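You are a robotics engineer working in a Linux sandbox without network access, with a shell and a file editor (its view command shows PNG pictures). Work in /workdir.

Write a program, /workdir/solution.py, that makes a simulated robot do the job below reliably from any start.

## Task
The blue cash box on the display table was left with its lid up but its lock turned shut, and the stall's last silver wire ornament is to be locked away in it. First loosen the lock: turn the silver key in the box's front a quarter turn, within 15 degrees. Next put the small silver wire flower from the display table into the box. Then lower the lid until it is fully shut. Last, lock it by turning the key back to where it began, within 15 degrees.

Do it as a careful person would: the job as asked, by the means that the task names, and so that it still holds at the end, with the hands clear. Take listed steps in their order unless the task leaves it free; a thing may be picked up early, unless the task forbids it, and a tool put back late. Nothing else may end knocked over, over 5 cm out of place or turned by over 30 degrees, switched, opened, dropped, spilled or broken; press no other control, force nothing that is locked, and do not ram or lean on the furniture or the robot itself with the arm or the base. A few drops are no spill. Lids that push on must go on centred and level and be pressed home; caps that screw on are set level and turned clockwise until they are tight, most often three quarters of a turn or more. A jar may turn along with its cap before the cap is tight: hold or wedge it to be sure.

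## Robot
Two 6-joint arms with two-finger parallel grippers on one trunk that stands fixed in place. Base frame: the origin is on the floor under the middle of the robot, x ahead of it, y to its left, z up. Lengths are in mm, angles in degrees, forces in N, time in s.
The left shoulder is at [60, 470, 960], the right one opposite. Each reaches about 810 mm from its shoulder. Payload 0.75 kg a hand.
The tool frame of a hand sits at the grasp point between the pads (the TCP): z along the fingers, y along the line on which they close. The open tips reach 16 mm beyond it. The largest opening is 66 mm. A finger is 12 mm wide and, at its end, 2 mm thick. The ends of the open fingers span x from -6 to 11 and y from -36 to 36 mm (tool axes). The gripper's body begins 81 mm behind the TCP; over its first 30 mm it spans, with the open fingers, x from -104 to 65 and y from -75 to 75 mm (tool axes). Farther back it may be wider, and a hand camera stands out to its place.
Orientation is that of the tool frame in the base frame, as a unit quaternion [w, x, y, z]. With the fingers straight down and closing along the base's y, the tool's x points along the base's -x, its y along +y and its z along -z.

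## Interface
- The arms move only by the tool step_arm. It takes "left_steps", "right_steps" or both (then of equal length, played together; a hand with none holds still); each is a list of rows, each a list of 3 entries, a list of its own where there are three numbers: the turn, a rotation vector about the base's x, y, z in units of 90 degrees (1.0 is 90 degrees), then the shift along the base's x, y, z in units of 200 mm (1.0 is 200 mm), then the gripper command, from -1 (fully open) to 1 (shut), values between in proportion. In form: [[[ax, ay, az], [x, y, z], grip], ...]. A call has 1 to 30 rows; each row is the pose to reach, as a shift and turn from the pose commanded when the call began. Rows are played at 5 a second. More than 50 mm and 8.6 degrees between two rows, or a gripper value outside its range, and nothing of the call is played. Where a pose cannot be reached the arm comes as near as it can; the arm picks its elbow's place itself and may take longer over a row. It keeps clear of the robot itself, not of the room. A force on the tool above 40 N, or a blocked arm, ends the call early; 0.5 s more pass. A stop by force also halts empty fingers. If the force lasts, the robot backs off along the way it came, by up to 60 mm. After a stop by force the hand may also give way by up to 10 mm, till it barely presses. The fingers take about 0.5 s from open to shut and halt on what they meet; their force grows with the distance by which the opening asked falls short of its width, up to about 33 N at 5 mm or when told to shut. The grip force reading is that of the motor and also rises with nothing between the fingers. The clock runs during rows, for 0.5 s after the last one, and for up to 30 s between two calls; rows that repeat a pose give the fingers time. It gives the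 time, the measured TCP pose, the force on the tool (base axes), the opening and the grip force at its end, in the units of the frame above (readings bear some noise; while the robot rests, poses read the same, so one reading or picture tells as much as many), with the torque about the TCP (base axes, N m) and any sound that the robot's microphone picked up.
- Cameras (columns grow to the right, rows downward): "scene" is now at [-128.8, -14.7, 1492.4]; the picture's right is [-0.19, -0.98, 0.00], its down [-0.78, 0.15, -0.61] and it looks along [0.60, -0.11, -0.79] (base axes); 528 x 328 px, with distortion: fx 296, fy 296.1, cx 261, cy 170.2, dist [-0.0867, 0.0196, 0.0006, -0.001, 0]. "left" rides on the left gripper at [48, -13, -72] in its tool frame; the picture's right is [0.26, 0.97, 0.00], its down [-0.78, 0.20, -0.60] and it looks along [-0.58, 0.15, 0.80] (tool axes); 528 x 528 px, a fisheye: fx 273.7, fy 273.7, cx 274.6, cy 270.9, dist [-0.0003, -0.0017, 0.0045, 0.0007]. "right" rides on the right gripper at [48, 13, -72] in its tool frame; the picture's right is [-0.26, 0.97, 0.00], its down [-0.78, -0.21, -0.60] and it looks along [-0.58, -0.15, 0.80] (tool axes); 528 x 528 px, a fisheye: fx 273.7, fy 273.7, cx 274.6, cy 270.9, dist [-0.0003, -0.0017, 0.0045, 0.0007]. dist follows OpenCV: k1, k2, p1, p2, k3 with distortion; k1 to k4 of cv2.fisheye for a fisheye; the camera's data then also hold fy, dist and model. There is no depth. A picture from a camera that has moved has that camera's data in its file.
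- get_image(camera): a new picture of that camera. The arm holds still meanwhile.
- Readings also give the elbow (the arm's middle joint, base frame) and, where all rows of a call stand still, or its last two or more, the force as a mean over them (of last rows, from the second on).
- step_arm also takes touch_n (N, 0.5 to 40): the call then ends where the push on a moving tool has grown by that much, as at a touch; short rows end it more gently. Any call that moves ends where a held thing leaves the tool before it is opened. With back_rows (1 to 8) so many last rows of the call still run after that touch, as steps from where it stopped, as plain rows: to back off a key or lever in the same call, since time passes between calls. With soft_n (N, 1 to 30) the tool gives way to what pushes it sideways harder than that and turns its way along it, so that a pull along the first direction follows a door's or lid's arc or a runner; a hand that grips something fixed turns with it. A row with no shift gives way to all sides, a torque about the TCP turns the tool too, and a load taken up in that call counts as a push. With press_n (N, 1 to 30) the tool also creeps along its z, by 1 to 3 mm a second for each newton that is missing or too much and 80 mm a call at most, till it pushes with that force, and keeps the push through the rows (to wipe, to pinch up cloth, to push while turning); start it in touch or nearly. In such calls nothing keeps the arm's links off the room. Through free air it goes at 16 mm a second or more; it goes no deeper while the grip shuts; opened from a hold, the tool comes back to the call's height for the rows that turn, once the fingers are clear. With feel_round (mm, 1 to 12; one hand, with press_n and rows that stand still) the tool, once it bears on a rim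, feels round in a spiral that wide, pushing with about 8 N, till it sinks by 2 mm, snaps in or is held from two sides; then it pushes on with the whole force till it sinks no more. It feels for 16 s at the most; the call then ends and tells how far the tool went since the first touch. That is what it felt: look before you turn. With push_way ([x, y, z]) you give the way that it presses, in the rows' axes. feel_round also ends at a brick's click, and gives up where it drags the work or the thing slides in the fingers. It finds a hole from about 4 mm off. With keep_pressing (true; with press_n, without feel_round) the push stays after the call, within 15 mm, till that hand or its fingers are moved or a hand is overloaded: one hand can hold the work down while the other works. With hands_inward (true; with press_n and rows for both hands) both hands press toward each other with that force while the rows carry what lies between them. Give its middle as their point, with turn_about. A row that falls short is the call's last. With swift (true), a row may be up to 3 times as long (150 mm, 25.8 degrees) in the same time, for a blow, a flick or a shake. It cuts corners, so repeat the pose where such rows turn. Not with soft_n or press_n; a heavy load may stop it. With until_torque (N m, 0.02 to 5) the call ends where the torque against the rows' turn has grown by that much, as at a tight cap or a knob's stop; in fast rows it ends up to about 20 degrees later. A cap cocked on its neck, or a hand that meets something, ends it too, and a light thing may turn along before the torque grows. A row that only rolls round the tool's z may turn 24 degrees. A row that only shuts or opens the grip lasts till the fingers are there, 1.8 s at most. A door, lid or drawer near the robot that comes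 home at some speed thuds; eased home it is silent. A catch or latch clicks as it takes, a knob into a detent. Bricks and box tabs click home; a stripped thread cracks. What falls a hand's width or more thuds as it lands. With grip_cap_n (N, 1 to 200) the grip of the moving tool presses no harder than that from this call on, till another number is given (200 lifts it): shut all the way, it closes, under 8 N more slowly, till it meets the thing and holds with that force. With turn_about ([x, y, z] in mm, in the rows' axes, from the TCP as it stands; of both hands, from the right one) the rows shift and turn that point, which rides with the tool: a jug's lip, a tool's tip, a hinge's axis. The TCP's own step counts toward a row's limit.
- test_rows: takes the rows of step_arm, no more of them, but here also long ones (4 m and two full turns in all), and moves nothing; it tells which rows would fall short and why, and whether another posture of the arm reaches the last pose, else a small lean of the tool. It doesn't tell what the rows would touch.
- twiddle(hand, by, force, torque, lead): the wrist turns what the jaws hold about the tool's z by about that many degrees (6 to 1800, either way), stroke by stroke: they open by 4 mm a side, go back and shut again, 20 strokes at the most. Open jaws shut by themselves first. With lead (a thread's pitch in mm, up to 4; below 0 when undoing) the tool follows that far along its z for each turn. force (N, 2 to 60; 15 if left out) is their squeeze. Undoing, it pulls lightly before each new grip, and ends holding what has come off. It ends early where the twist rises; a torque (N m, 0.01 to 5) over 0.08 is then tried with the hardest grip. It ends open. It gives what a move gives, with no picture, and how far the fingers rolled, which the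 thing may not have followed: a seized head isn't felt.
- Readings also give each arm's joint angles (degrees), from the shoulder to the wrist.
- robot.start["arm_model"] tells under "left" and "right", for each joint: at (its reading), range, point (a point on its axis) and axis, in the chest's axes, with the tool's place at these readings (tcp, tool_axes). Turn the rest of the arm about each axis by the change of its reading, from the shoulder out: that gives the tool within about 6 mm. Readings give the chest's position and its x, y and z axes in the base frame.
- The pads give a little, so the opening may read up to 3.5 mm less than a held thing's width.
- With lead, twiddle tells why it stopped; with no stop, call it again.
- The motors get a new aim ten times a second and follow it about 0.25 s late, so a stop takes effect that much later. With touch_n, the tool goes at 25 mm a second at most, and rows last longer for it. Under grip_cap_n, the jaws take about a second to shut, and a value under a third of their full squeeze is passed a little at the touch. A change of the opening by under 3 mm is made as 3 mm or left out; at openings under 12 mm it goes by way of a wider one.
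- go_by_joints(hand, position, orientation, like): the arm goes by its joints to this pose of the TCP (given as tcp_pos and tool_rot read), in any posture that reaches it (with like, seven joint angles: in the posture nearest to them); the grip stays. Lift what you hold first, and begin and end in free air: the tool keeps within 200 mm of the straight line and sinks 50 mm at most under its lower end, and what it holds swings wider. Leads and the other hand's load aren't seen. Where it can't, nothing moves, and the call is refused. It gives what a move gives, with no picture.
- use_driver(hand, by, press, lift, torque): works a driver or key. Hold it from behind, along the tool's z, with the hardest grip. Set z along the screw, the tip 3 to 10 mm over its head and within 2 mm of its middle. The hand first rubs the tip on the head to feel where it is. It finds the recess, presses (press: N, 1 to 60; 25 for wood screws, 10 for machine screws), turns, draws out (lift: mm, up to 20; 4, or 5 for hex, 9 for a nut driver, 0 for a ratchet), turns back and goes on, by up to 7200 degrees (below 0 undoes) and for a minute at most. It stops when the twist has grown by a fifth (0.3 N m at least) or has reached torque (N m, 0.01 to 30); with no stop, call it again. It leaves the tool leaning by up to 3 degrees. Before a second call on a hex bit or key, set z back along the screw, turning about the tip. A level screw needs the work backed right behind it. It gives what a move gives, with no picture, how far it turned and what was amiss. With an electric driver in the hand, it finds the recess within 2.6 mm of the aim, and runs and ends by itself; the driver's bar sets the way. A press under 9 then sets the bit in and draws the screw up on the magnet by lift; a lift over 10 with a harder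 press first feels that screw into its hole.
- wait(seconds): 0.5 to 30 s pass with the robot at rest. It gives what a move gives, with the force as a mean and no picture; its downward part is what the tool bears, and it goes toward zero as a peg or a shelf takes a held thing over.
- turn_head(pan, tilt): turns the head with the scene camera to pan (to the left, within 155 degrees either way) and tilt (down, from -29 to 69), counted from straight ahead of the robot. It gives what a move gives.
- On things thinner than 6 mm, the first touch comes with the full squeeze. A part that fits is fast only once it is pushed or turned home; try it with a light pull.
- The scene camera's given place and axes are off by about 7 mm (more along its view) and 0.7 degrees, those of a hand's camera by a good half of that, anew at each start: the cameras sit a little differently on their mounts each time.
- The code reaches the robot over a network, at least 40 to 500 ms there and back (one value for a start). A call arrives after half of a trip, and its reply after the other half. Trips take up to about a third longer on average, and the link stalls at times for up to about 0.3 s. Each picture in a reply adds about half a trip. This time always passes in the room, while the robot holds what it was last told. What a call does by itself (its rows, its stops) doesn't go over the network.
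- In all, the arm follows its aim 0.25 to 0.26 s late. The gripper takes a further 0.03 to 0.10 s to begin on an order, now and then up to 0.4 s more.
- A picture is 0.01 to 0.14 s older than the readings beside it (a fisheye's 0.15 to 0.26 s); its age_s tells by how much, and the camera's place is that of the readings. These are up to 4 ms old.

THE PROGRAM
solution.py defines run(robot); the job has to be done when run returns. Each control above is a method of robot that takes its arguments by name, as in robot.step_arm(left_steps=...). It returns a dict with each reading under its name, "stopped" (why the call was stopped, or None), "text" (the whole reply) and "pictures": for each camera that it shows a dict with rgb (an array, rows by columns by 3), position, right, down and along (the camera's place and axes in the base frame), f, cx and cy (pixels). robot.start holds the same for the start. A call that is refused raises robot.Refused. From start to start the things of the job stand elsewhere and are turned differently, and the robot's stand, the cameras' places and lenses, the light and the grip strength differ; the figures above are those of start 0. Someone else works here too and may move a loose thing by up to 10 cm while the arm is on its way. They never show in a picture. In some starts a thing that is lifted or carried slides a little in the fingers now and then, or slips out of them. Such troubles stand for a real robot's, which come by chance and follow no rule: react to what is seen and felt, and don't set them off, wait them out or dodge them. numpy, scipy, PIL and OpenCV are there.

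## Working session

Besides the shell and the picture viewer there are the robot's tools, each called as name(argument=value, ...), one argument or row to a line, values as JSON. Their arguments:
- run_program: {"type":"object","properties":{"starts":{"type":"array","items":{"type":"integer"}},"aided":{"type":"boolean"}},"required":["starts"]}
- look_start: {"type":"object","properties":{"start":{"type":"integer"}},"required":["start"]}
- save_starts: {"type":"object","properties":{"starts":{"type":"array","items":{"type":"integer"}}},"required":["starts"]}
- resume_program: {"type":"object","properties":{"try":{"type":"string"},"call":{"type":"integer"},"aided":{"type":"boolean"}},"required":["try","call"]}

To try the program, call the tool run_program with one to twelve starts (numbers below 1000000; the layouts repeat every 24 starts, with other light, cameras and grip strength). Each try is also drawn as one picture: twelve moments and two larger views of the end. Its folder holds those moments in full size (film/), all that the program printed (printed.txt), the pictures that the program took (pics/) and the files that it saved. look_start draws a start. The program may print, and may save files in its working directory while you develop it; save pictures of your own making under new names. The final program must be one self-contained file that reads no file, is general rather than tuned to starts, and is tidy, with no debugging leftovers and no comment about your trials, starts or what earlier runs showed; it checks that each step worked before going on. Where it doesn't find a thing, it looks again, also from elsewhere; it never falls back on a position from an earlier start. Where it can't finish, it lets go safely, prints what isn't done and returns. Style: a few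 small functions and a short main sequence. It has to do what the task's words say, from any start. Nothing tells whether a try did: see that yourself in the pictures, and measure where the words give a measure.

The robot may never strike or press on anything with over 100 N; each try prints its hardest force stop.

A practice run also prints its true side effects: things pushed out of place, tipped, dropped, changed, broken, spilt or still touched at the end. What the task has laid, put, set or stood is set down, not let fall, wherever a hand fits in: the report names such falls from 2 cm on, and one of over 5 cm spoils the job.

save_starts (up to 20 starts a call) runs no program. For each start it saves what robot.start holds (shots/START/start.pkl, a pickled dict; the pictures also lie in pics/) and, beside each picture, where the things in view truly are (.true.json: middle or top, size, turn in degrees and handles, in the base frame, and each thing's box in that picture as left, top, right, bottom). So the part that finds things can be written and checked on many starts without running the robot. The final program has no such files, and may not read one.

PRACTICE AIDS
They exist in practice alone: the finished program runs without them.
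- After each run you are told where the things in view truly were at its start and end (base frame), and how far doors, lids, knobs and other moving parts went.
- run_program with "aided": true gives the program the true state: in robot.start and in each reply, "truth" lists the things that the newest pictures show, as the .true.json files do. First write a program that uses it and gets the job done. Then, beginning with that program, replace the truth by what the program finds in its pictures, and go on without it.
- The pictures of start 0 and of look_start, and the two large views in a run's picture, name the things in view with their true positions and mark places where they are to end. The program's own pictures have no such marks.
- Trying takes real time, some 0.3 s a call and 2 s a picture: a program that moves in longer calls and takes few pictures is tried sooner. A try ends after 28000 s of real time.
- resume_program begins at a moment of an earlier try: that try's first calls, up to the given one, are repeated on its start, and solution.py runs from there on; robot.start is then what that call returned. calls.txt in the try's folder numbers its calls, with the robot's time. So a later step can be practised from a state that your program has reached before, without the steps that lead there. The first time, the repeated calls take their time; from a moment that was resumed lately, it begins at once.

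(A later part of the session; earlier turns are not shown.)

```bash
cd /workdir && ls -la . dev dev_v1 && cat mk.sh && cat dev/a_geom.py dev/b_pic.py
```

```text
.:
total 61528
drwxr-xr-x  9 agent agent     4096 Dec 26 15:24 .
drwxr-xr-x 22 root  root      4096 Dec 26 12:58 ..
drwxr-xr-x  2 agent agent     4096 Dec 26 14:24 dev
drwxr-xr-x  2 agent agent     4096 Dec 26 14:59 dev_v1
-rw-r--r--  1 agent agent     5117 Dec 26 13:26 fingerfit.pkl
-rw-r--r--  1 agent agent 51897934 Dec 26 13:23 fingerobs.pkl
-rw-r--r--  1 agent agent      567 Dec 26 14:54 fm.pkl
-rw-r--r--  1 agent agent      567 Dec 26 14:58 fm2.pkl
-rw-r--r--  1 agent agent     1663 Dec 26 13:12 kin.py
-rw-r--r--  1 agent agent      285 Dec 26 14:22 mk.sh
-rw-r--r--  1 agent agent     1415 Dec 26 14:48 mkset.py
-rw-r--r--  1 agent agent      649 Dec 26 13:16 mont.py
-rw-r--r--  1 agent agent      757 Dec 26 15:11 moves.py
-rw-r--r--  1 agent agent     1123 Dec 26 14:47 picks.py
drwxr-xr-x  2 agent agent     4096 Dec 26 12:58 pics
-rw-r--r--  1 agent agent   122670 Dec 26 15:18 reg.pkl
drwxr-xr-x 34 agent agent     4096 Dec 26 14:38 runs
-rw-r--r--  1 agent agent    37291 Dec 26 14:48 set.pkl
drwxr-xr-x 30 agent agent     4096 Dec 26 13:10 shots
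-rw-r--r--  1 agent agent      674 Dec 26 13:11 show_truth.py
-rw-r--r--  1 agent agent    47855 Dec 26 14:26 solution.py
drwxr-xr-x  3 agent agent     4096 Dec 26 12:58 start0
-rw-r--r--  1 agent agent      965 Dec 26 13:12 t1.py
-rw-r--r--  1 agent agent      336 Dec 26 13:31 t10.py
-rw-r--r--  1 agent agent      572 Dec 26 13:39 t11.py
-rw-r--r--  1 agent agent      511 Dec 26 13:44 t12.py
-rw-r--r--  1 agent agent      256 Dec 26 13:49 t13.py
-rw-r--r--  1 agent agent      759 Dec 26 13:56 t14.py
-rw-r--r--  1 agent agent     1028 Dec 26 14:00 t15.py
-rw-r--r--  1 agent agent      980 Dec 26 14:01 t16.py
-rw-r--r--  1 agent agent     1146 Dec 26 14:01 t17.py
-rw-r--r--  1 agent agent      731 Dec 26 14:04 t18.py
-rw-r--r--  1 agent agent     1345 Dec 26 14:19 t19.py
-rw-r--r--  1 agent agent      777 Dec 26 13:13 t2.py
-rw-r--r--  1 agent agent     1517 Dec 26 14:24 t20.py
-rw-r--r--  1 agent agent     1308 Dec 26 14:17 t21.py
-rw-r--r--  1 agent agent      777 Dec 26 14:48 t22.py
-rw-r--r--  1 agent agent     2035 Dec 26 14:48 t23.py
-rw-r--r--  1 agent agent      880 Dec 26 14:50 t24.py
-rw-r--r--  1 agent agent      922 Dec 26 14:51 t25.py
-rw-r--r--  1 agent agent     2686 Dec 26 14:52 t26.py
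-rw-r--r--  1 agent agent      909 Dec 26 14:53 t27.py
-rw-r--r--  1 agent agent     2512 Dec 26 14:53 t28.py
-rw-r--r--  1 agent agent     2005 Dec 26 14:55 t29.py
-rw-r--r--  1 agent agent      458 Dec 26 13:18 t3.py
-rw-r--r--  1 agent agent      665 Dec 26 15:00 t30.py
-rw-r--r--  1 agent agent      657 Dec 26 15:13 t31.py
-rw-r--r--  1 agent agent     1180 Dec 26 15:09 t32.py
-rw-r--r--  1 agent agent      717 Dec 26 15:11 t33.py
-rw-r--r--  1 agent agent     1155 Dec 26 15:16 t34.py
-rw-r--r--  1 agent agent      994 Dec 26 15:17 t35.py
-rw-r--r--  1 agent agent     1263 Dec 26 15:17 t36.py
-rw-r--r--  1 agent agent      801 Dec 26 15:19 t37.py
-rw-r--r--  1 agent agent      698 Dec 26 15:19 t38.py
-rw-r--r--  1 agent agent     1404 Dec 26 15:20 t39.py
-rw-r--r--  1 agent agent      390 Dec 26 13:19 t4.py
-rw-r--r--  1 agent agent     1593 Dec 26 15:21 t40.py
-rw-r--r--  1 agent agent      518 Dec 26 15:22 t41.py
-rw-r--r--  1 agent agent      309 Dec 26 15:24 t42.py
-rw-r--r--  1 agent agent      761 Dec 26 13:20 t5.py
-rw-r--r--  1 agent agent     1255 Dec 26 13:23 t6.py
-rw-r--r--  1 agent agent     3321 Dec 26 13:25 t7.py
-rw-r--r--  1 agent agent      880 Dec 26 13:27 t8.py
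-rw-r--r--  1 agent agent     3161 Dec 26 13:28 t9.py
drwxr-xr-x  2 agent agent     4096 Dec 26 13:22 view
-rw-r--r--  1 agent agent 10635159 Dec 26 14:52 vox.pkl

dev:
total 128
drwxr-xr-x 2 agent agent  4096 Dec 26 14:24 .
drwxr-xr-x 9 agent agent  4096 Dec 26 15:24 ..
-rw-r--r-- 1 agent agent  5538 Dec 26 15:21 a_geom.py
-rw-r--r-- 1 agent agent 14639 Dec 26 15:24 b_pic.py
-rw-r--r-- 1 agent agent  4701 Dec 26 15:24 c_find.py
-rw-r--r-- 1 agent agent 10071 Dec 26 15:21 d_arm.py
-rw-r--r-- 1 agent agent  8269 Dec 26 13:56 d_arm_old.py
-rw-r--r-- 1 agent agent  2620 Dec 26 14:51 dbg.py
-rw-r--r-- 1 agent agent   359 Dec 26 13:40 e0.py
-rw-r--r-- 1 agent agent  1360 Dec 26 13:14 e1.py
-rw-r--r-- 1 agent agent   444 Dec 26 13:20 e2.py
-rw-r--r-- 1 agent agent   786 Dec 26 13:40 e3.py
-rw-r--r-- 1 agent agent   366 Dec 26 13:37 e4.py
-rw-r--r-- 1 agent agent  1272 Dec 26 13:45 e5.py
-rw-r--r-- 1 agent agent   475 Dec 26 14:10 e6.py
-rw-r--r-- 1 agent agent   694 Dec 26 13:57 e7.py
-rw-r--r-- 1 agent agent  7610 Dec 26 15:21 e_plan.py
-rw-r--r-- 1 agent agent  7117 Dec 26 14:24 f_main.py
-rw-r--r-- 1 agent agent  2324 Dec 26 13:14 lib0.py
-rw-r--r-- 1 agent agent   933 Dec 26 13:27 tl.py
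-rw-r--r-- 1 agent agent  2630 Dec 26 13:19 vis0.py

dev_v1:
total 124
drwxr-xr-x 2 agent agent  4096 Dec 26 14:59 .
drwxr-xr-x 9 agent agent  4096 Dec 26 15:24 ..
-rw-r--r-- 1 agent agent  4794 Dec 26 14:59 a_geom.py
-rw-r--r-- 1 agent agent 13176 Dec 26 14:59 b_pic.py
-rw-r--r-- 1 agent agent  2921 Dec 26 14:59 c_find.py
-rw-r--r-- 1 agent agent 10065 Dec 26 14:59 d_arm.py
-rw-r--r-- 1 agent agent  8269 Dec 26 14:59 d_arm_old.py
-rw-r--r-- 1 agent agent  2620 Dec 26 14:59 dbg.py
-rw-r--r-- 1 agent agent   359 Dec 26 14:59 e0.py
-rw-r--r-- 1 agent agent  1360 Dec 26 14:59 e1.py
-rw-r--r-- 1 agent agent   444 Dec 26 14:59 e2.py
-rw-r--r-- 1 agent agent   786 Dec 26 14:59 e3.py
-rw-r--r-- 1 agent agent   366 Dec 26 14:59 e4.py
-rw-r--r-- 1 agent agent  1272 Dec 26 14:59 e5.py
-rw-r--r-- 1 agent agent   475 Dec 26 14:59 e6.py
-rw-r--r-- 1 agent agent   694 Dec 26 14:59 e7.py
-rw-r--r-- 1 agent agent  7273 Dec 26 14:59 e_plan.py
-rw-r--r-- 1 agent agent  7117 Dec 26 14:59 f_main.py
-rw-r--r-- 1 agent agent  2324 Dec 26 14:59 lib0.py
-rw-r--r-- 1 agent agent   933 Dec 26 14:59 tl.py
-rw-r--r-- 1 agent agent  2630 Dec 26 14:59 vis0.py
# mk.sh [final]: builds solution.py
if [ "$1" = final ]; then cat dev/a_geom.py dev/b_pic.py dev/c_find.py dev/d_arm.py dev/e_plan.py dev/f_main.py > solution.py
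else cat dev/a_geom.py dev/b_pic.py dev/c_find.py dev/d_arm.py dev/e_plan.py dev/f_main.py dev/dbg.py $1 > solution.py; fi
"""Unlock the cash box, put the wire flower in, lower the lid and lock the box again.

The arms' readings are several degrees off, so every approach is steered by the hand's camera: the camera is
placed on the hand by the outline of the fingers, and the hand is placed in the room by the outline of the box.
Poses are 4 x 4 matrices; lengths are in mm and angles in degrees.
"""
import cv2
import numpy as np
from scipy import ndimage
from scipy.optimize import differential_evolution, least_squares
from scipy.spatial.transform import Rotation

X, Y, Z = np.eye(3)
TABLE_Z = 740.0
OPENING = 66.0
PLAY = np.array([0.17, 1.2, 0.45, 0.2, 0.2, 0.2])  # how far each joint trails its command

# The box's frame: origin under its middle, x from the key to the hinge, y to the left, z up.
BOX_LOW, BOX_HIGH = np.array([-85.0, -125.0, 0.0]), np.array([85.0, 125.0, 52.8])
WALL, FLOOR = 2.0, 3.0
HINGE = np.array([85.0, 0.0, 54.0])
LID_LOW, LID_HIGH = np.array([-170.0, -125.0, -1.2]), np.array([0.0, 125.0, 30.0])  # from the hinge, when shut
LIP_LOW, LIP_HIGH = np.array([-184.0, -35.0, 3.5]), np.array([-170.0, 35.0, 7.5])
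LID_OPEN = 105.0
LIP_HOLD = 27.0  # how far from its middle a finger bears the lip, so as to miss the key
SEAM = np.array([-85.0, 0.0, 53.5])
KEY = np.array([-85.0, 0.0, 30.0])  # where the key's axis meets the box's front
PLATE_RADIUS, PLATE_HEIGHT = 10.5, 3.3

# The flower's frame: origin under its foot, x along its flat head. A petal is a loop from the bead, given by its
# tip, its width and its bulge. The flower rests on its foot or on either side.
FLOWER_MIDDLE, FOOT_RADIUS = np.array([0.0, 0.0, 24.0]), 20.4
BEAD = np.array([2.0, 0.2, 29.6])
PETALS = np.array([[[0.1, 1.8, -25.6], [10.4, 0.3, -5.6], [-1.5, -5.8, -0.5]],
                   [[24.1, 0.7, -9.7], [1.9, -4.8, 6.9], [0.0, -4.8, -16.1]],
                   [[12.5, -3.4, 9.4], [-0.1, -0.1, 9.1], [-1.9, 10.5, 13.3]],
                   [[-20.4, 2.9, 9.9], [-6.3, -0.6, -5.1], [1.1, -21.4, -18.1]],
                   [[-25.5, -1.9, -14.8], [-0.9, -4.4, -5.1], [3.7, 11.0, -3.4]]])
FLOWER_TILTS = (0, 115, -115)

# A finger in the tool frame, y counted outward from half the opening: its outline as the hand's camera sees it,
# and further points that enclose the rest of it.
FINGER_OUTLINE = np.array([[15.4, 17.8, -20.0], [7.9, 2.3, 16.5], [7.9, 0.1, 16.5], [-1.7, 0.0, 16.3],
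                           [-24.0, 6.25, -45.0]])
FINGER_HULL = np.array([[29.0, 3.0, -46.0], [29.0, 32.0, -46.0], [26.0, 32.0, -70.0], [-28.0, 6.0, -75.0]])
FINGER_SECTIONS = np.array([[-70, -28, 26, 32], [-46, -24, 29, 32], [-20, -15, 15.4, 18], [16.5, -1.7, 7.9, 2.3]])
GRIPPER_BLOCKS = [[[-22, -75, -92], [22, 75, -70]], [[22, -33, -88], [65, 33, -62]],
                  [[-104, -21, -125], [-60, 21, -85]], [[-60, -35, -200], [40, 35, -92]]]
TIP = np.array([3.0, 0.0, 16.4])
POSTURE = np.array([50.0, 35.0, 80.0, -55.0, 50.0, -80.0])  # the joints of either arm over the table, roughly


class Failure(Exception):
    """A step could not be done."""


# ---------------------------------------------------------------- geometry

def unit(v):
    return v / np.linalg.norm(v, axis=-1, keepdims=True)


def pose(position=(0, 0, 0), axes=np.eye(3)):
    matrix = np.eye(4)
    matrix[:3, :3], matrix[:3, 3] = axes, position
    return matrix


def turn(vector):
    return Rotation.from_rotvec(vector, degrees=True).as_matrix()


def turn_between(a, b):
    """The rotation vector that takes pose a's axes to pose b's."""
    return Rotation.from_matrix(b[:3, :3] @ a[:3, :3].T).as_rotvec(degrees=True)


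def distance(a, b):
    """How far two poses are apart, a degree counting as a millimetre."""
    return np.hypot(np.linalg.norm((a - b)[:3, 3]), np.linalg.norm(turn_between(a, b)))


def nudge(six):
    return pose(six[:3], turn(six[3:6]))


def turn_about(point, vector):
    return pose(point) @ pose(axes=turn(vector)) @ pose(-np.asarray(point))


def inverse(matrix):
    return pose(-matrix[:3, :3].T @ matrix[:3, 3], matrix[:3, :3].T)


def apply(matrix, points):
    return np.asarray(points) @ matrix[:3, :3].T + matrix[:3, 3]


def in_steps(poses, stride):
    """The poses, with so many between them that no step is over stride mm or a fifth of that in degrees."""
    steps = [poses[0]]
    for a, b in zip(poses, poses[1:]):
        shift, rotation = (b - a)[:3, 3], turn_between(a, b)
        count = int(np.ceil(max(np.linalg.norm(shift), 5 * np.linalg.norm(rotation), 1e-6) / stride))
        steps += [pose(a[:3, 3] + shift * part, turn(rotation * part) @ a[:3, :3])
                  for part in np.arange(1, count + 1) / count]
    return steps


def tool_axes(along, camera_side):
    z = unit(np.asarray(along, float))
    x = unit(camera_side - z * (z @ camera_side))
    return np.column_stack([x, np.cross(z, x), z])


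def heading(bearing, pitch=0.0):
    """The direction with this bearing that points down by pitch."""
    return turn(Z * bearing) @ turn(Y * pitch) @ X


def bearing_of(vector):
    return np.degrees(np.arctan2(vector[1], vector[0]))


def on_level(origin, rays, height):
    """Where rays meet the level plane at this height."""
    return origin + rays * (height - origin[2]) / rays[..., 2:]


def line_samples(a, b, count):
    """Points along a line, without its ends, and its direction at each."""
    points = a + (b - a) * ((np.arange(count) + 0.5) / count)[:, None]
    return points, np.tile(unit(b - a), (count, 1))


def joined(pieces):
    return tuple(np.concatenate(column) for column in zip(*pieces))


# ---------------------------------------------------------------- pictures

class Picture:
    """A picture with its camera's lens; points and rays are in the camera's frame."""

    def __init__(self, data):
        self.rgb = data["rgb"].astype(np.float32)
        self.fisheye = data["model"] == "fisheye"
        self.focal, self.centre = np.array([data["f"], data["fy"]]), np.array([data["cx"], data["cy"]])
        self.dist = np.asarray(data["dist"], float)
        axes = Rotation.from_matrix(np.column_stack([data["right"], data["down"], data["along"]]))
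        self.place = pose(data["position"], axes.as_matrix())
        self.smooth = cv2.GaussianBlur(self.rgb, (0, 0), 0.9)
        self.bright, self.sharp = self.smooth.max(axis=2), cv2.GaussianBlur(self.rgb.mean(axis=2), (0, 0), 0.6)
        rows, columns = np.indices(self.bright.shape)
        self.free = np.ones(self.bright.shape, np.uint8)
        if self.fisheye:
            self.free[np.hypot(columns - self.centre[0], rows - self.centre[1]) > 290] = 0
        red, green, blue = np.moveaxis(self.smooth, 2, 0)
        tint = (blue - red) / (blue + red + 12)
        cloth = (np.abs(tint - 0.03) < 0.14) & (self.bright > np.percentile(self.bright, 60))
        self.tint = tint - np.median(tint[cloth])
        self.blue = np.clip((self.tint - 0.13) / 0.06, -1, 1)  # 1 on the box's paint, -1 off it
        self.blue[green > blue] = -1
        hue = np.log(self.smooth + 15)
        hue -= hue.mean(axis=2, keepdims=True)
        self.hue = hue - np.median(hue[cloth], axis=0)
        self.colour = np.linalg.norm(self.hue, axis=2)  # how unlike the grey cloth

    def project(self, points):
        x, y, z = np.moveaxis(points, -1, 0)
        k = self.dist
        if self.fisheye:
            radius = np.maximum(np.hypot(x, y), 1e-9)
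            t = np.arctan2(radius, z)
            scale = t * (1 + np.polyval([k[3], k[2], k[1], k[0], 0], np.minimum(t, 1.5) ** 2)) / radius
            flat = [x * scale, y * scale]
        else:
            x, y = x / z, y / z
            r2 = x * x + y * y
            scale = 1 + np.polyval([k[4], k[1], k[0], 0], r2)
            flat = [x * scale + 2 * k[2] * x * y + k[3] * (r2 + 2 * x * x),
                    y * scale + 2 * k[3] * x * y + k[2] * (r2 + 2 * y * y)]
        return np.stack(flat, axis=-1) * self.focal + self.centre

    def rays(self, pixels):
        flat = ((np.asarray(pixels, float) - self.centre) / self.focal).reshape(-1, 1, 2)
        undistort = cv2.fisheye.undistortPoints if self.fisheye else cv2.undistortPoints
        flat = undistort(flat, np.eye(3), self.dist).reshape(np.shape(pixels))
        return unit(np.concatenate([flat, np.ones(flat.shape[:-1] + (1,))], axis=-1))

    def edge_pixels(self, to_camera, points, directions):
        """Where points of edges lie in the picture, and the edges' normals there."""
        pixels = self.project(apply(to_camera, points))
        along = unit(self.project(apply(to_camera, points + 0.1 * directions)) - pixels + 1e-12)
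        return pixels, np.stack([-along[..., 1], along[..., 0]], axis=-1)

    def is_free(self, pixels):
        return ndimage.map_coordinates(self.free, [pixels[..., 1], pixels[..., 0]], order=0) > 0

    def hide(self, points, margin):
        """Marks the hull of these points as not to be looked at."""
        hull = cv2.convexHull(np.clip(self.project(points), -2000, 2000).astype(np.int32))
        cv2.fillConvexPoly(self.free, hull, 0)
        cv2.polylines(self.free, [hull], True, 0, 2 * margin)


def sample(image, pixels):
    return ndimage.map_coordinates(image, [pixels[..., 1], pixels[..., 0]], order=1, mode="nearest")


def sample_colours(image, pixels):
    return np.stack([sample(image[..., channel], pixels) for channel in range(3)], axis=-1)


def profiles(pixels, normals, offsets):
    return pixels[:, None] + normals[:, None] * offsets[:, None]


def strongest_step(image, pixels, normals, reach, least):
    """Seeks the steepest rise of the image along each normal; gives its pixel and whether there is one."""
    offsets = np.arange(-reach, reach + 0.1, 0.25)
    rise = (sample(image, profiles(pixels, normals, offsets + 1))
            - sample(image, profiles(pixels, normals, offsets - 1)))
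    best = rise.argmax(axis=1)
    found = (rise.max(axis=1) > least) & (best > 0) & (best < len(offsets) - 1)
    return pixels + normals * offsets[best, None], found


def fit_edges(picture, to_camera, six, points, targets, normals, spread, tolerance):
    """The six numbers, held to zero by spread, with which to_camera(six) lays the points on the found edges."""
    def misses(values):
        across = ((picture.project(apply(to_camera(values), points)) - targets) * normals).sum(axis=1)
        return np.concatenate([np.arctan(across / tolerance), 0.5 * values / spread])
    result = least_squares(misses, six, x_scale=spread, max_nfev=12)
    return result.x, np.abs(result.fun[:len(points)]) < np.pi / 4


# ---------------------------------------------------------------- finding the fingers

def finger_points(points, side, opening):
    return (points + Y * opening / 2) * [1, side, 1]


def find_mount(picture, given, opening):
    """The camera's true pose in the tool frame, from the open fingers' outline, and the share of it that fits."""
    pieces = []
    for side in (-1, 1):
        corners = finger_points(FINGER_OUTLINE, side, opening)
        for first, count in ((0, 12), (2, 6), (3, 24)):
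            points, directions = line_samples(corners[first], corners[first + 1], count)
            pieces.append((points, directions * side))
    points, directions = joined(pieces)

    def to_camera(six):
        return inverse(pose(six[:3]) @ given @ pose(axes=turn(six[3:])))

    shifts = np.mgrid[-12:12.1:1.2, -12:12.1:1.2, -12:12.1:1.2].reshape(3, -1).T
    pixels, normals = picture.edge_pixels(inverse(given), points - shifts[:, None], directions)
    light = np.log(picture.bright + 10)
    contrast = np.clip(sample(light, pixels + 3 * normals) - sample(light, pixels - 3 * normals), -0.6, 0.6)
    six = np.concatenate([shifts[contrast.mean(axis=1).argmax()], np.zeros(3)])
    for reach in (6, 4, 2.5):
        pixels, normals = picture.edge_pixels(to_camera(six), points, directions)
        targets, found = strongest_step(picture.bright, pixels, normals, reach, 12)
        six, good = fit_edges(picture, to_camera, six, points[found], targets[found], normals[found],
                              np.repeat([4.0, 0.25], 3), reach / 3)
    return inverse(to_camera(six)), good.sum() / len(points)


def hide_gripper(picture, mount, opening):
    to_camera = inverse(mount)
    for side in (-1, 1):
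        outline, hull = finger_points(FINGER_OUTLINE, side, opening), finger_points(FINGER_HULL, side, opening)
        picture.hide(apply(to_camera, outline), 4)
        picture.hide(apply(to_camera, np.vstack([outline[[0, 4]], hull])), 6)
    picture.free[int(picture.centre[1]) + 165:] = 0


# ---------------------------------------------------------------- finding the box

def lid_pose(angle):
    return pose(HINGE, turn(Y * angle))


def box_blocks(lid):
    """The box as blocks, each a pose in the box's frame and two corners; lid is its angle, or None to leave it out."""
    blocks = [(pose(), BOX_LOW, BOX_HIGH)]
    if lid is not None:
        blocks += [(lid_pose(lid), LID_LOW, LID_HIGH), (lid_pose(lid), LIP_LOW, LIP_HIGH)]
    return blocks


def hit_distance(blocks, origin, rays):
    """How far each ray goes before it meets a block; infinite where it meets none."""
    nearest = np.full(rays.shape[:-1], np.inf)
    for place, low, high in blocks:
        start, way = apply(inverse(place), origin), rays @ place[:3, :3] + 1e-12
        a, b = (low - start) / way, (high - start) / way
        enter, leave = np.minimum(a, b).max(axis=-1), np.maximum(a, b).min(axis=-1)
        nearest = np.where((enter < leave) & (enter > 0), np.minimum(nearest, enter), nearest)
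    return nearest


def block_edges(blocks):
    pieces = []
    for place, low, high in blocks:
        for axis, way in enumerate(np.eye(3)):
            for corner in np.ndindex(2, 2):
                a = np.where(np.insert(corner, axis, 0), high, low)
                length = (high - low)[axis]
                count = max(1, int(length / (3 if length < 100 else 6)))
                pieces.append(line_samples(apply(place, a), apply(place, a + way * length), count))
    return joined(pieces)


def box_outline(picture, to_camera, lid):
    """The points of the box's outline that can be seen, their pixels, and normals that point off the paint."""
    blocks, camera = box_blocks(lid), inverse(to_camera)
    points, directions = block_edges(blocks)
    pixels, normals = picture.edge_pixels(to_camera, points, directions)
    seen = picture.is_free(pixels) & (np.linalg.norm((points - HINGE)[:, ::2], axis=1) > 4)
    points, pixels, normals = points[seen], pixels[seen], normals[seen]
    if len(points):
        rays = picture.rays(profiles(pixels, normals, np.array([-0.7, 0.7]))) @ camera[:3, :3].T
        before, behind = np.isfinite(hit_distance(blocks, camera[:3, 3], rays)).T
        rim = before != behind
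        points, pixels, normals = points[rim], pixels[rim], (normals * np.where(before, 1, -1)[:, None])[rim]
    return points, pixels, normals


def plate_outline(picture, to_camera):
    """The same for the round plate of the lock."""
    angles = np.radians(np.arange(0, 360, 12))
    outward = np.column_stack([0 * angles, np.cos(angles), np.sin(angles)])
    towards_camera = inverse(to_camera)[:3, 3] - KEY
    far_side = outward @ towards_camera < 0
    points = KEY + outward * PLATE_RADIUS - X * PLATE_HEIGHT * far_side[:, None]
    pixels, normals = picture.edge_pixels(to_camera, points, np.cross(X, outward))
    normals *= np.sign(((pixels.mean(axis=0) - pixels) * normals).sum(axis=1))[:, None]
    seen = picture.is_free(pixels) & (-unit(towards_camera)[0] > 0.35)
    return points[seen], pixels[seen], normals[seen]


def paint_border(picture, pixels, normals, reach):
    """Seeks, as far as reach along each normal, where the box's paint ends."""
    depth = int(np.clip(reach / 2, 3, 12))
    offsets = np.arange(-reach - depth, reach + depth + 1.0)
    line = profiles(pixels, normals, offsets)
    total = np.cumsum(sample(picture.blue, line) * picture.is_free(line), axis=1)
    step = (2 * total[:, depth:-depth] - total[:, :-2 * depth] - total[:, 2 * depth:]) / (2 * depth)
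    offsets = offsets[depth:-depth] + 0.5
    best = (step - 0.25 * np.abs(offsets) / reach).argmax(axis=1)
    return pixels + normals * offsets[best, None], step[np.arange(len(best)), best] > 0.6


def colour_border(picture, pixels, normals, reach):
    """The same to a fraction of a pixel, by the steepest change between the colours on either side."""
    offsets = np.arange(-reach - 1, reach + 1.1, 0.25)
    line = profiles(pixels, normals, offsets)
    colours = sample_colours(picture.smooth, line)
    change = ((colours[:, 8:] - colours[:, :-8]) * unit(colours[:, -1:] - colours[:, :1] + 1e-6)).sum(axis=2)
    best = change.argmax(axis=1)
    tints = sample(picture.tint, line[:, [0, -1]])
    found = (tints[:, 0] - tints[:, 1] > 0.07) & (best > 0) & (best < change.shape[1] - 1)
    return pixels + normals * offsets[4 + best, None], found & picture.is_free(line).all(axis=1)


def lid_seam(picture, to_camera, reach):
    """Points of the dark seam under the shut lid's front, their normals, the darkest pixels and which are clear."""
    points, directions = line_samples(SEAM - 120 * Y, SEAM + 120 * Y, 60)
    pixels, normals = picture.edge_pixels(to_camera, points, directions)
    seen = picture.is_free(pixels) & (np.abs(points[:, 1]) > LIP_HIGH[1] + 10)
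    points, pixels, normals = points[seen], pixels[seen], normals[seen]
    offsets = np.arange(-reach, reach + 0.1, 0.25)
    left, middle, right = (sample(picture.bright, profiles(pixels, normals, offsets + way)) for way in (-4, 0, 4))
    darkness = 1 - middle / (np.minimum(left, right) + 1)
    return points, normals, pixels + normals * offsets[darkness.argmax(axis=1), None], darkness.max(axis=1) > 0.12


def box_marks(picture, to_camera, lid, reach):
    """Points on the box, their normals in the picture, the pixels that seem to show them and which were found."""
    points, pixels, normals = box_outline(picture, to_camera, lid)
    border = paint_border if reach > 3 else colour_border
    marks = [(points, normals, *border(picture, pixels, normals, reach))]
    if picture.fisheye and reach <= 18:
        points, pixels, normals = plate_outline(picture, to_camera)
        marks.append((points, normals, *border(picture, pixels, normals, reach)))
        if lid == 0:
            marks[0] = tuple(column[marks[0][0][:, 2] < HINGE[2] + LID_HIGH[2] - 1] for column in marks[0])
            marks.append(lid_seam(picture, to_camera, reach))
    return joined(marks)


def fit_box(picture, to_camera, lid, spread, reaches):
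    """Fits to_camera(six) to the box; gives six, how many points fit, and their share of those in view."""
    six = np.zeros(6)
    for reach in reaches:
        points, normals, targets, found = box_marks(picture, to_camera(six), lid, reach)
        if len(points) < 12:
            return six, 0, 0.0
        six, good = fit_edges(picture, to_camera, six, points[found], targets[found], normals[found], spread,
                              max(reach / 3, 0.9))
    return six, int(good.sum()), good.sum() / len(points)


def find_box(picture, lid, bearings):
    """The box's pose on the table from the scene camera's picture, or None, and how well it fits."""
    _, _, stats, middles = cv2.connectedComponentsWithStats((picture.blue > 0).astype(np.uint8))
    paint = np.array([45.0, 0, 70]) if lid > 45 else np.array([0, 0, 50.0])  # about the middle of what shows
    best, most = None, 0
    for blob in 1 + np.argsort(-stats[1:, cv2.CC_STAT_AREA])[:3]:
        ray = picture.place[:3, :3] @ picture.rays(middles[blob])
        if ray[2] > -0.2:
            continue
        middle = on_level(picture.place[:3, 3], ray, TABLE_Z + paint[2])
        for bearing in bearings:
            guess = pose(middle, turn(Z * bearing)) @ pose(-paint)
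            six, count, share = fit_box(picture, lambda s: inverse(picture.place) @ guess @ nudge(s), lid,
                                        np.array([60, 60, 0.05, 0.05, 0.05, 25]), (18, 12, 8, 5, 3, 2))
            if count * share > most and share > 0.55:
                best, most = guess @ nudge(six * [1, 1, 0, 0, 0, 1]), count * share
    return best, most
```

```bash
cd /workdir && cat dev/c_find.py dev/d_arm.py
```

```text
# ---------------------------------------------------------------- finding the flower and what stands by it

def flower_wire():
    """Points along the flower's wire, in its own frame."""
    angle, part = np.linspace(0, np.pi, 60)[:, None], np.sqrt(np.linspace(0.01, 1, 150))
    out = np.sin(angle)
    petals = [BEAD + out * (tip + np.sin(2 * angle) * width + (1 - out) * bulge) for tip, width, bulge in PETALS]
    spiral = turn(Z * (777 - 767 * part)[:, None]) @ X * (1.7 + 18.7 * part)[:, None] + Z
    return np.vstack(petals + [spiral])


def flower_at_rest(spot, bearing, tilt):
    """The flower's pose with its middle over this spot of a level surface."""
    axes = turn(Z * bearing) @ turn(X * tilt)
    return pose(spot - axes @ FLOWER_MIDDLE * [1, 1, 0] + FOOT_RADIUS * abs(axes[2, 1]) * Z, axes)


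def level_pixels(picture, to_camera, spot, reach):
    """The pixels of a level millimetre grid round the spot; its columns go along x."""
    return picture.project(apply(to_camera, spot + np.mgrid[-reach:reach + 1, -reach:reach + 1, 0:1].T[0]))


def thin_lines(picture, pixels):
    """How much each pixel of a grid looks like wire, from 0 to 1."""
    light = np.clip(60 * np.log(sample(picture.sharp, pixels) / 8 + 1), 0, 255).astype(np.uint8)
    return np.clip((cv2.absdiff(light, cv2.medianBlur(light, 9)) - 2.0) / 8, 0, 1) * picture.is_free(pixels)


def match_flower(picture, to_camera, spot, reach, bearings, tilts):
    """The likeness, spot, bearing and tilt of the flower that fits the picture best within reach of the spot."""
    half, level, camera, wire = 44, spot + 12 * Z, inverse(to_camera)[:3, 3], flower_wire()
    pixels = level_pixels(picture, to_camera, level, reach + half)
    coloured = (sample(picture.colour, pixels) > 0.3) & picture.is_free(pixels)
    lines = thin_lines(picture, pixels) * ~ndimage.binary_dilation(coloured, iterations=2)
    lines = cv2.GaussianBlur(lines.astype(np.float32), (0, 0), 1.0)
    doubt = ndimage.uniform_filter(coloured.astype(np.float32), 51)[half:-half, half:-half]
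    fits = []
    for tilt in tilts:
        for bearing in bearings:
            shadow = on_level(camera, apply(flower_at_rest(spot, bearing, tilt), wire) - camera, level[2])
            columns, rows = np.clip(np.rint(shadow - level + half).astype(int), 0, 2 * half).T[:2]
            model = np.zeros((2 * half + 1, 2 * half + 1), np.float32)
            model[rows, columns] = 1
            scores = cv2.matchTemplate(lines, cv2.GaussianBlur(model, (0, 0), 1.3), cv2.TM_CCOEFF_NORMED)
            _, likeness, _, place = cv2.minMaxLoc(scores - 0.6 * doubt)
            fits.append((likeness, spot + np.append(np.subtract(place, reach), 0), bearing, tilt))
    return max(fits, key=lambda fit: fit[0])


def find_flower(picture, to_camera, spot, reach):
    """The flower's pose on the table, within about reach of the spot, or None."""
    tiles = np.arange(-(reach // 60), reach // 60 + 1) * 60
    fits = [match_flower(picture, to_camera, spot + [x, y, 0], 30, range(0, 360, 15), FLOWER_TILTS)
            for x in tiles for y in tiles]
    fits = [match_flower(picture, to_camera, rough, 4, bearing + np.arange(-12, 13, 4), FLOWER_TILTS)
            for _, rough, bearing, _ in sorted(fits, key=lambda fit: -fit[0])[:3]]
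    likeness, *place = max(fits, key=lambda fit: fit[0])
    return flower_at_rest(*place) if likeness > 0.57 else None


def wire_inside(picture, to_camera, box_pose):
    """How many square millimetres of wire show through the box's opening, away from its lock and hinge."""
    pixels = level_pixels(picture, to_camera @ box_pose, BOX_HIGH * Z, 117)
    y, x = np.mgrid[-117:118, -117:118]
    inside = (np.abs(x + 3) < 74) & ((x > -60) | (np.abs(y) > 30))
    return (inside & (thin_lines(picture, pixels) > 0.9)).sum()


def find_clutter(views, spot, box):
    """The points of the space round the spot that show the same colour, not the box's, to all who see them."""
    points = np.mgrid[-220:221:7.0, -220:221:7.0, 7:170:7.0].reshape(3, -1).T + spot
    hues, witnesses, filled = np.zeros_like(points), np.zeros(len(points)), np.ones(len(points), bool)
    for picture, to_camera in views:
        pixels = picture.project(apply(to_camera, points))
        seen, camera = picture.is_free(pixels), inverse(to_camera @ box.pose)[:3, 3]
        filled &= ~seen | (sample(picture.colour, pixels) > 0.25)
        filled &= np.isinf(hit_distance(box_blocks(box.lid), camera, apply(inverse(box.pose), points) - camera))
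        hues += unit(sample_colours(picture.hue, pixels) + 1e-9) * seen[:, None]
        witnesses += seen
    return points[filled & (witnesses > 1) & (np.linalg.norm(hues, axis=1) > 0.9 * witnesses)]
# ---------------------------------------------------------------- the arms

class Kinematics:
    """An arm's joints as robot.start tells them."""
    MOVING = [0, 1, 3, 4, 5, 6]

    def __init__(self, start, name):
        model = start["arm_model"][name]
        chest = pose(start["chest position"], np.array(start["chest axes"]).T)
        self.zero = np.array(model["at"])[self.MOVING]
        self.low, self.high = np.array(model["range"])[self.MOVING].T
        self.points = apply(chest, np.array(model["point"])[self.MOVING])
        self.axes = unit(np.array(model["axis"])[self.MOVING] @ chest[:3, :3].T)
        self.tool = chest @ pose(model["tcp"], Rotation.from_matrix(np.array(model["tool_axes"]).T).as_matrix())

    def forward(self, joints):
        """The tool's pose, and each joint's point and axis."""
        carried, points, axes = np.eye(4), [], []
        for point, axis, rotation in zip(self.points, self.axes, turn(self.axes * (joints - self.zero)[:, None])):
            points.append(apply(carried, point))
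            axes.append(carried[:3, :3] @ axis)
            carried = carried @ pose(point - rotation @ point, rotation)
        return carried @ self.tool, np.array(points), np.array(axes)

    def solve(self, target, near):
        """The joints next to near that reach the pose, or None."""
        joints = np.array(near, float)
        for _ in range(25):
            tool, points, axes = self.forward(joints)
            miss = np.concatenate([target[:3, 3] - tool[:3, 3], 3 * turn_between(tool, target)])
            if np.linalg.norm(miss) < 0.1:
                return joints
            jacobian = np.hstack([np.radians(np.cross(axes, tool[:3, 3] - points)), 3 * axes]).T
            step = np.linalg.solve(jacobian.T @ jacobian + 0.02 * np.eye(6), jacobian.T @ miss)
            joints += step * min(1.0, 25 / np.abs(step).max())
        return None

    def room(self, joints):
        """How far the joints are from their limits, from a straight elbow and from a straight wrist."""
        if joints is None:
            return -np.inf
        return min((joints - self.low).min(), (self.high - joints).min(), (joints[2] - 32) / 2, (joints[4] - 10) / 2)


class Box:
    """Where the cash box stands, how far its lid is open and its key turned, and whether the flower may be in it."""

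    def __init__(self, robot):
        self.robot, self.pose, self.lid, self.key, self.may_hold_flower = robot, None, LID_OPEN, 0.0, False

    def locate(self, lids=None):
        """Looks for the box with the scene camera, trying these angles of its lid; tells whether it was seen."""
        picture = Picture(self.robot.get_image(camera="scene")["pictures"]["scene"])
        bearings = range(-60, 61, 20) if self.pose is None else bearing_of(self.pose[:3, 0]) + np.array([-20, 0, 20])
        found, _, lid = max(((*find_box(picture, lid, bearings), lid) for lid in lids or [self.lid]),
                            key=lambda fit: fit[1])
        if found is not None:
            self.pose, self.lid = found, lid
        return found is not None


class Hand:
    """One arm. Its poses are true ones: the readings, corrected by what its camera last saw of the box."""

    def __init__(self, robot, name, box):
        self.robot, self.name, self.box = robot, name, box
        self.side = 1 if name == "left" else -1
        self.state = robot.start
        self.arm = Kinematics(robot.start, name)
        self.shift, self.lean = np.zeros(3), np.eye(3)
        self.grip = OPENING
        self.slack = np.zeros(6)
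        self.mount, self.clicked = None, False

    def read(self, what):
        return np.array(self.state[f"{self.name}_{what}"])

    @property
    def reading(self):
        return pose(self.read("tcp_pos"), Rotation.from_quat(np.roll(self.read("tool_rot"), -1)).as_matrix())

    @property
    def tool(self):
        reading = self.reading
        return pose(reading[:3, 3] + self.shift, self.lean @ reading[:3, :3])

    @property
    def joints(self):
        return self.read("joint angles")[Kinematics.MOVING]

    @property
    def opening(self):
        return float(self.read("gripper_width"))

    def as_read(self, target):
        return pose(target[:3, 3] - self.shift, self.lean.T @ target[:3, :3])

    def joints_for(self, target):
        """The joints that reach the pose with the elbow up and the wrist bent down, or None."""
        joints = self.arm.solve(self.as_read(target), POSTURE)
        if joints is not None and joints[4] < 0:
            joints[3:] = joints[3:] * [1, -1, 1] + [180, 0, 180]
        return None if joints is None else (joints + 180) % 360 - 180

    def room_along(self, path):
        """The least room that the joints have on the way through these poses."""
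        joints = self.joints_for(path[0])
        room = self.arm.room(joints)
        for step in path[1:]:
            if joints is None:
                break
            joints = self.arm.solve(self.as_read(step), joints)
            room = min(room, self.arm.room(joints))
        return room

    def call(self, control, **arguments):
        reply = getattr(self.robot, control)(**arguments)
        self.state = {**self.state, **reply}
        self.clicked |= "click" in reply["text"]
        return reply["stopped"]

    def take_up_play(self, change):
        """A joint trails its command by its play, on the side that it last came from."""
        self.slack = np.clip(self.slack + 10 * change, -PLAY, PLAY)

    def aims(self, path):
        """The commands that take the tool along the path in spite of the play; the first is the present one."""
        joints, tool = self.joints, self.tool
        origin = self.arm.forward(joints)[0]
        aims = [self.arm.forward(joints + self.slack)[0]]
        for step in path:
            rotation = turn(self.lean.T @ turn_between(tool, step))
            reached = self.arm.solve(pose((origin + step - tool)[:3, 3], rotation @ origin[:3, :3]), joints)
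            if reached is None:
                raise Failure(f"the {self.name} hand cannot reach where it should go")
            self.take_up_play(reached - joints)
            joints = reached
            aims.append(self.arm.forward(joints + self.slack)[0])
        return aims

    def play(self, aims, **options):
        """Plays a row for each aim after the first; gives why the arm was stopped, if it was."""
        for first in range(0, len(aims) - 1, 30):
            rows = [[(turn_between(aims[first], aim) / 90).tolist(), ((aim - aims[first])[:3, 3] / 200).tolist(),
                     1 - 2 * self.grip / OPENING] for aim in aims[first + 1:first + 31]]
            stopped = self.call("step_arm", **{f"{self.name}_steps": rows}, **options)
            if stopped:
                return stopped
        return None

    def try_move(self, *targets, stride=30.0, **options):
        """Goes in straight lines through the poses; gives why the arm was stopped, if it was."""
        aims = self.aims(in_steps([self.tool, *targets], stride)[1:])
        return self.play(in_steps(aims, 42), **options)

    def move(self, *targets, stride=30.0):
        stopped = self.try_move(*targets, stride=stride)
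        if stopped:
            raise Failure(f"the {self.name} hand was stopped ({stopped})")

    def settle(self, target, within=2.0, tries=3):
        """Makes up for what the joints' friction has left of the way."""
        for _ in range(tries):
            if distance(self.tool, target) < within:
                break
            self.move(target)

    def swing(self, target):
        """Goes by the joints, through free air, to the pose."""
        before, joints, aim = self.joints, self.joints_for(target), self.as_read(target)
        if self.arm.room(joints) < 0:
            raise Failure(f"the {self.name} hand cannot reach where it should go")
        self.call("go_by_joints", hand=self.name, position=aim[:3, 3].tolist(), like=np.insert(joints, 2, 0).tolist(),
                  orientation=np.roll(Rotation.from_matrix(aim[:3, :3]).as_quat(), 1).tolist())
        self.take_up_play(self.joints - before)

    def set_grip(self, opening, force=200):
        self.grip = opening
        self.play([pose()] * (3 if opening else 6), grip_cap_n=force)

    def calibrate(self, data):
        picture = Picture(data)
        mount, share = find_mount(picture, inverse(self.reading) @ picture.place, self.opening)
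        if share > 0.7:
            self.mount = mount
        return share > 0.7

    def photograph(self):
        picture = Picture(self.robot.get_image(camera=self.name)["pictures"][self.name])
        hide_gripper(picture, self.mount, self.opening)
        return picture

    def to_camera(self):
        """From the room to this hand's camera."""
        return inverse(self.tool @ self.mount)

    def match_box(self, picture, spread, reaches, least):
        """The tool's pose with which the box lies right in the picture, or None."""
        tool = self.tool
        six, count, share = fit_box(picture, lambda s: inverse(tool @ nudge(s) @ self.mount) @ self.box.pose,
                                    self.box.lid, np.repeat(spread, 3), reaches)
        return tool @ nudge(six) if count >= least and share > 0.55 else None

    def correct(self, tool):
        reading = self.reading
        self.shift, self.lean = (tool - reading)[:3, 3], tool[:3, :3] @ reading[:3, :3].T

    def look(self):
        """Corrects the hand's pose by the box in a new picture; gives the picture.

        A large correction may mean that the box has been moved, which the scene camera decides.
        """
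        picture = self.photograph()
        wide = ((14.0, 5.0), (50, 30, 18, 10, 6, 3, 2), 50)
        tool = self.match_box(picture, *wide)
        if (tool is None or distance(tool, self.tool) > 18) and self.box.locate():
            tool = self.match_box(picture, *wide)
        if tool is None:
            raise Failure(f"the {self.name} hand's camera does not find the box")
        self.correct(tool)
        return picture
```

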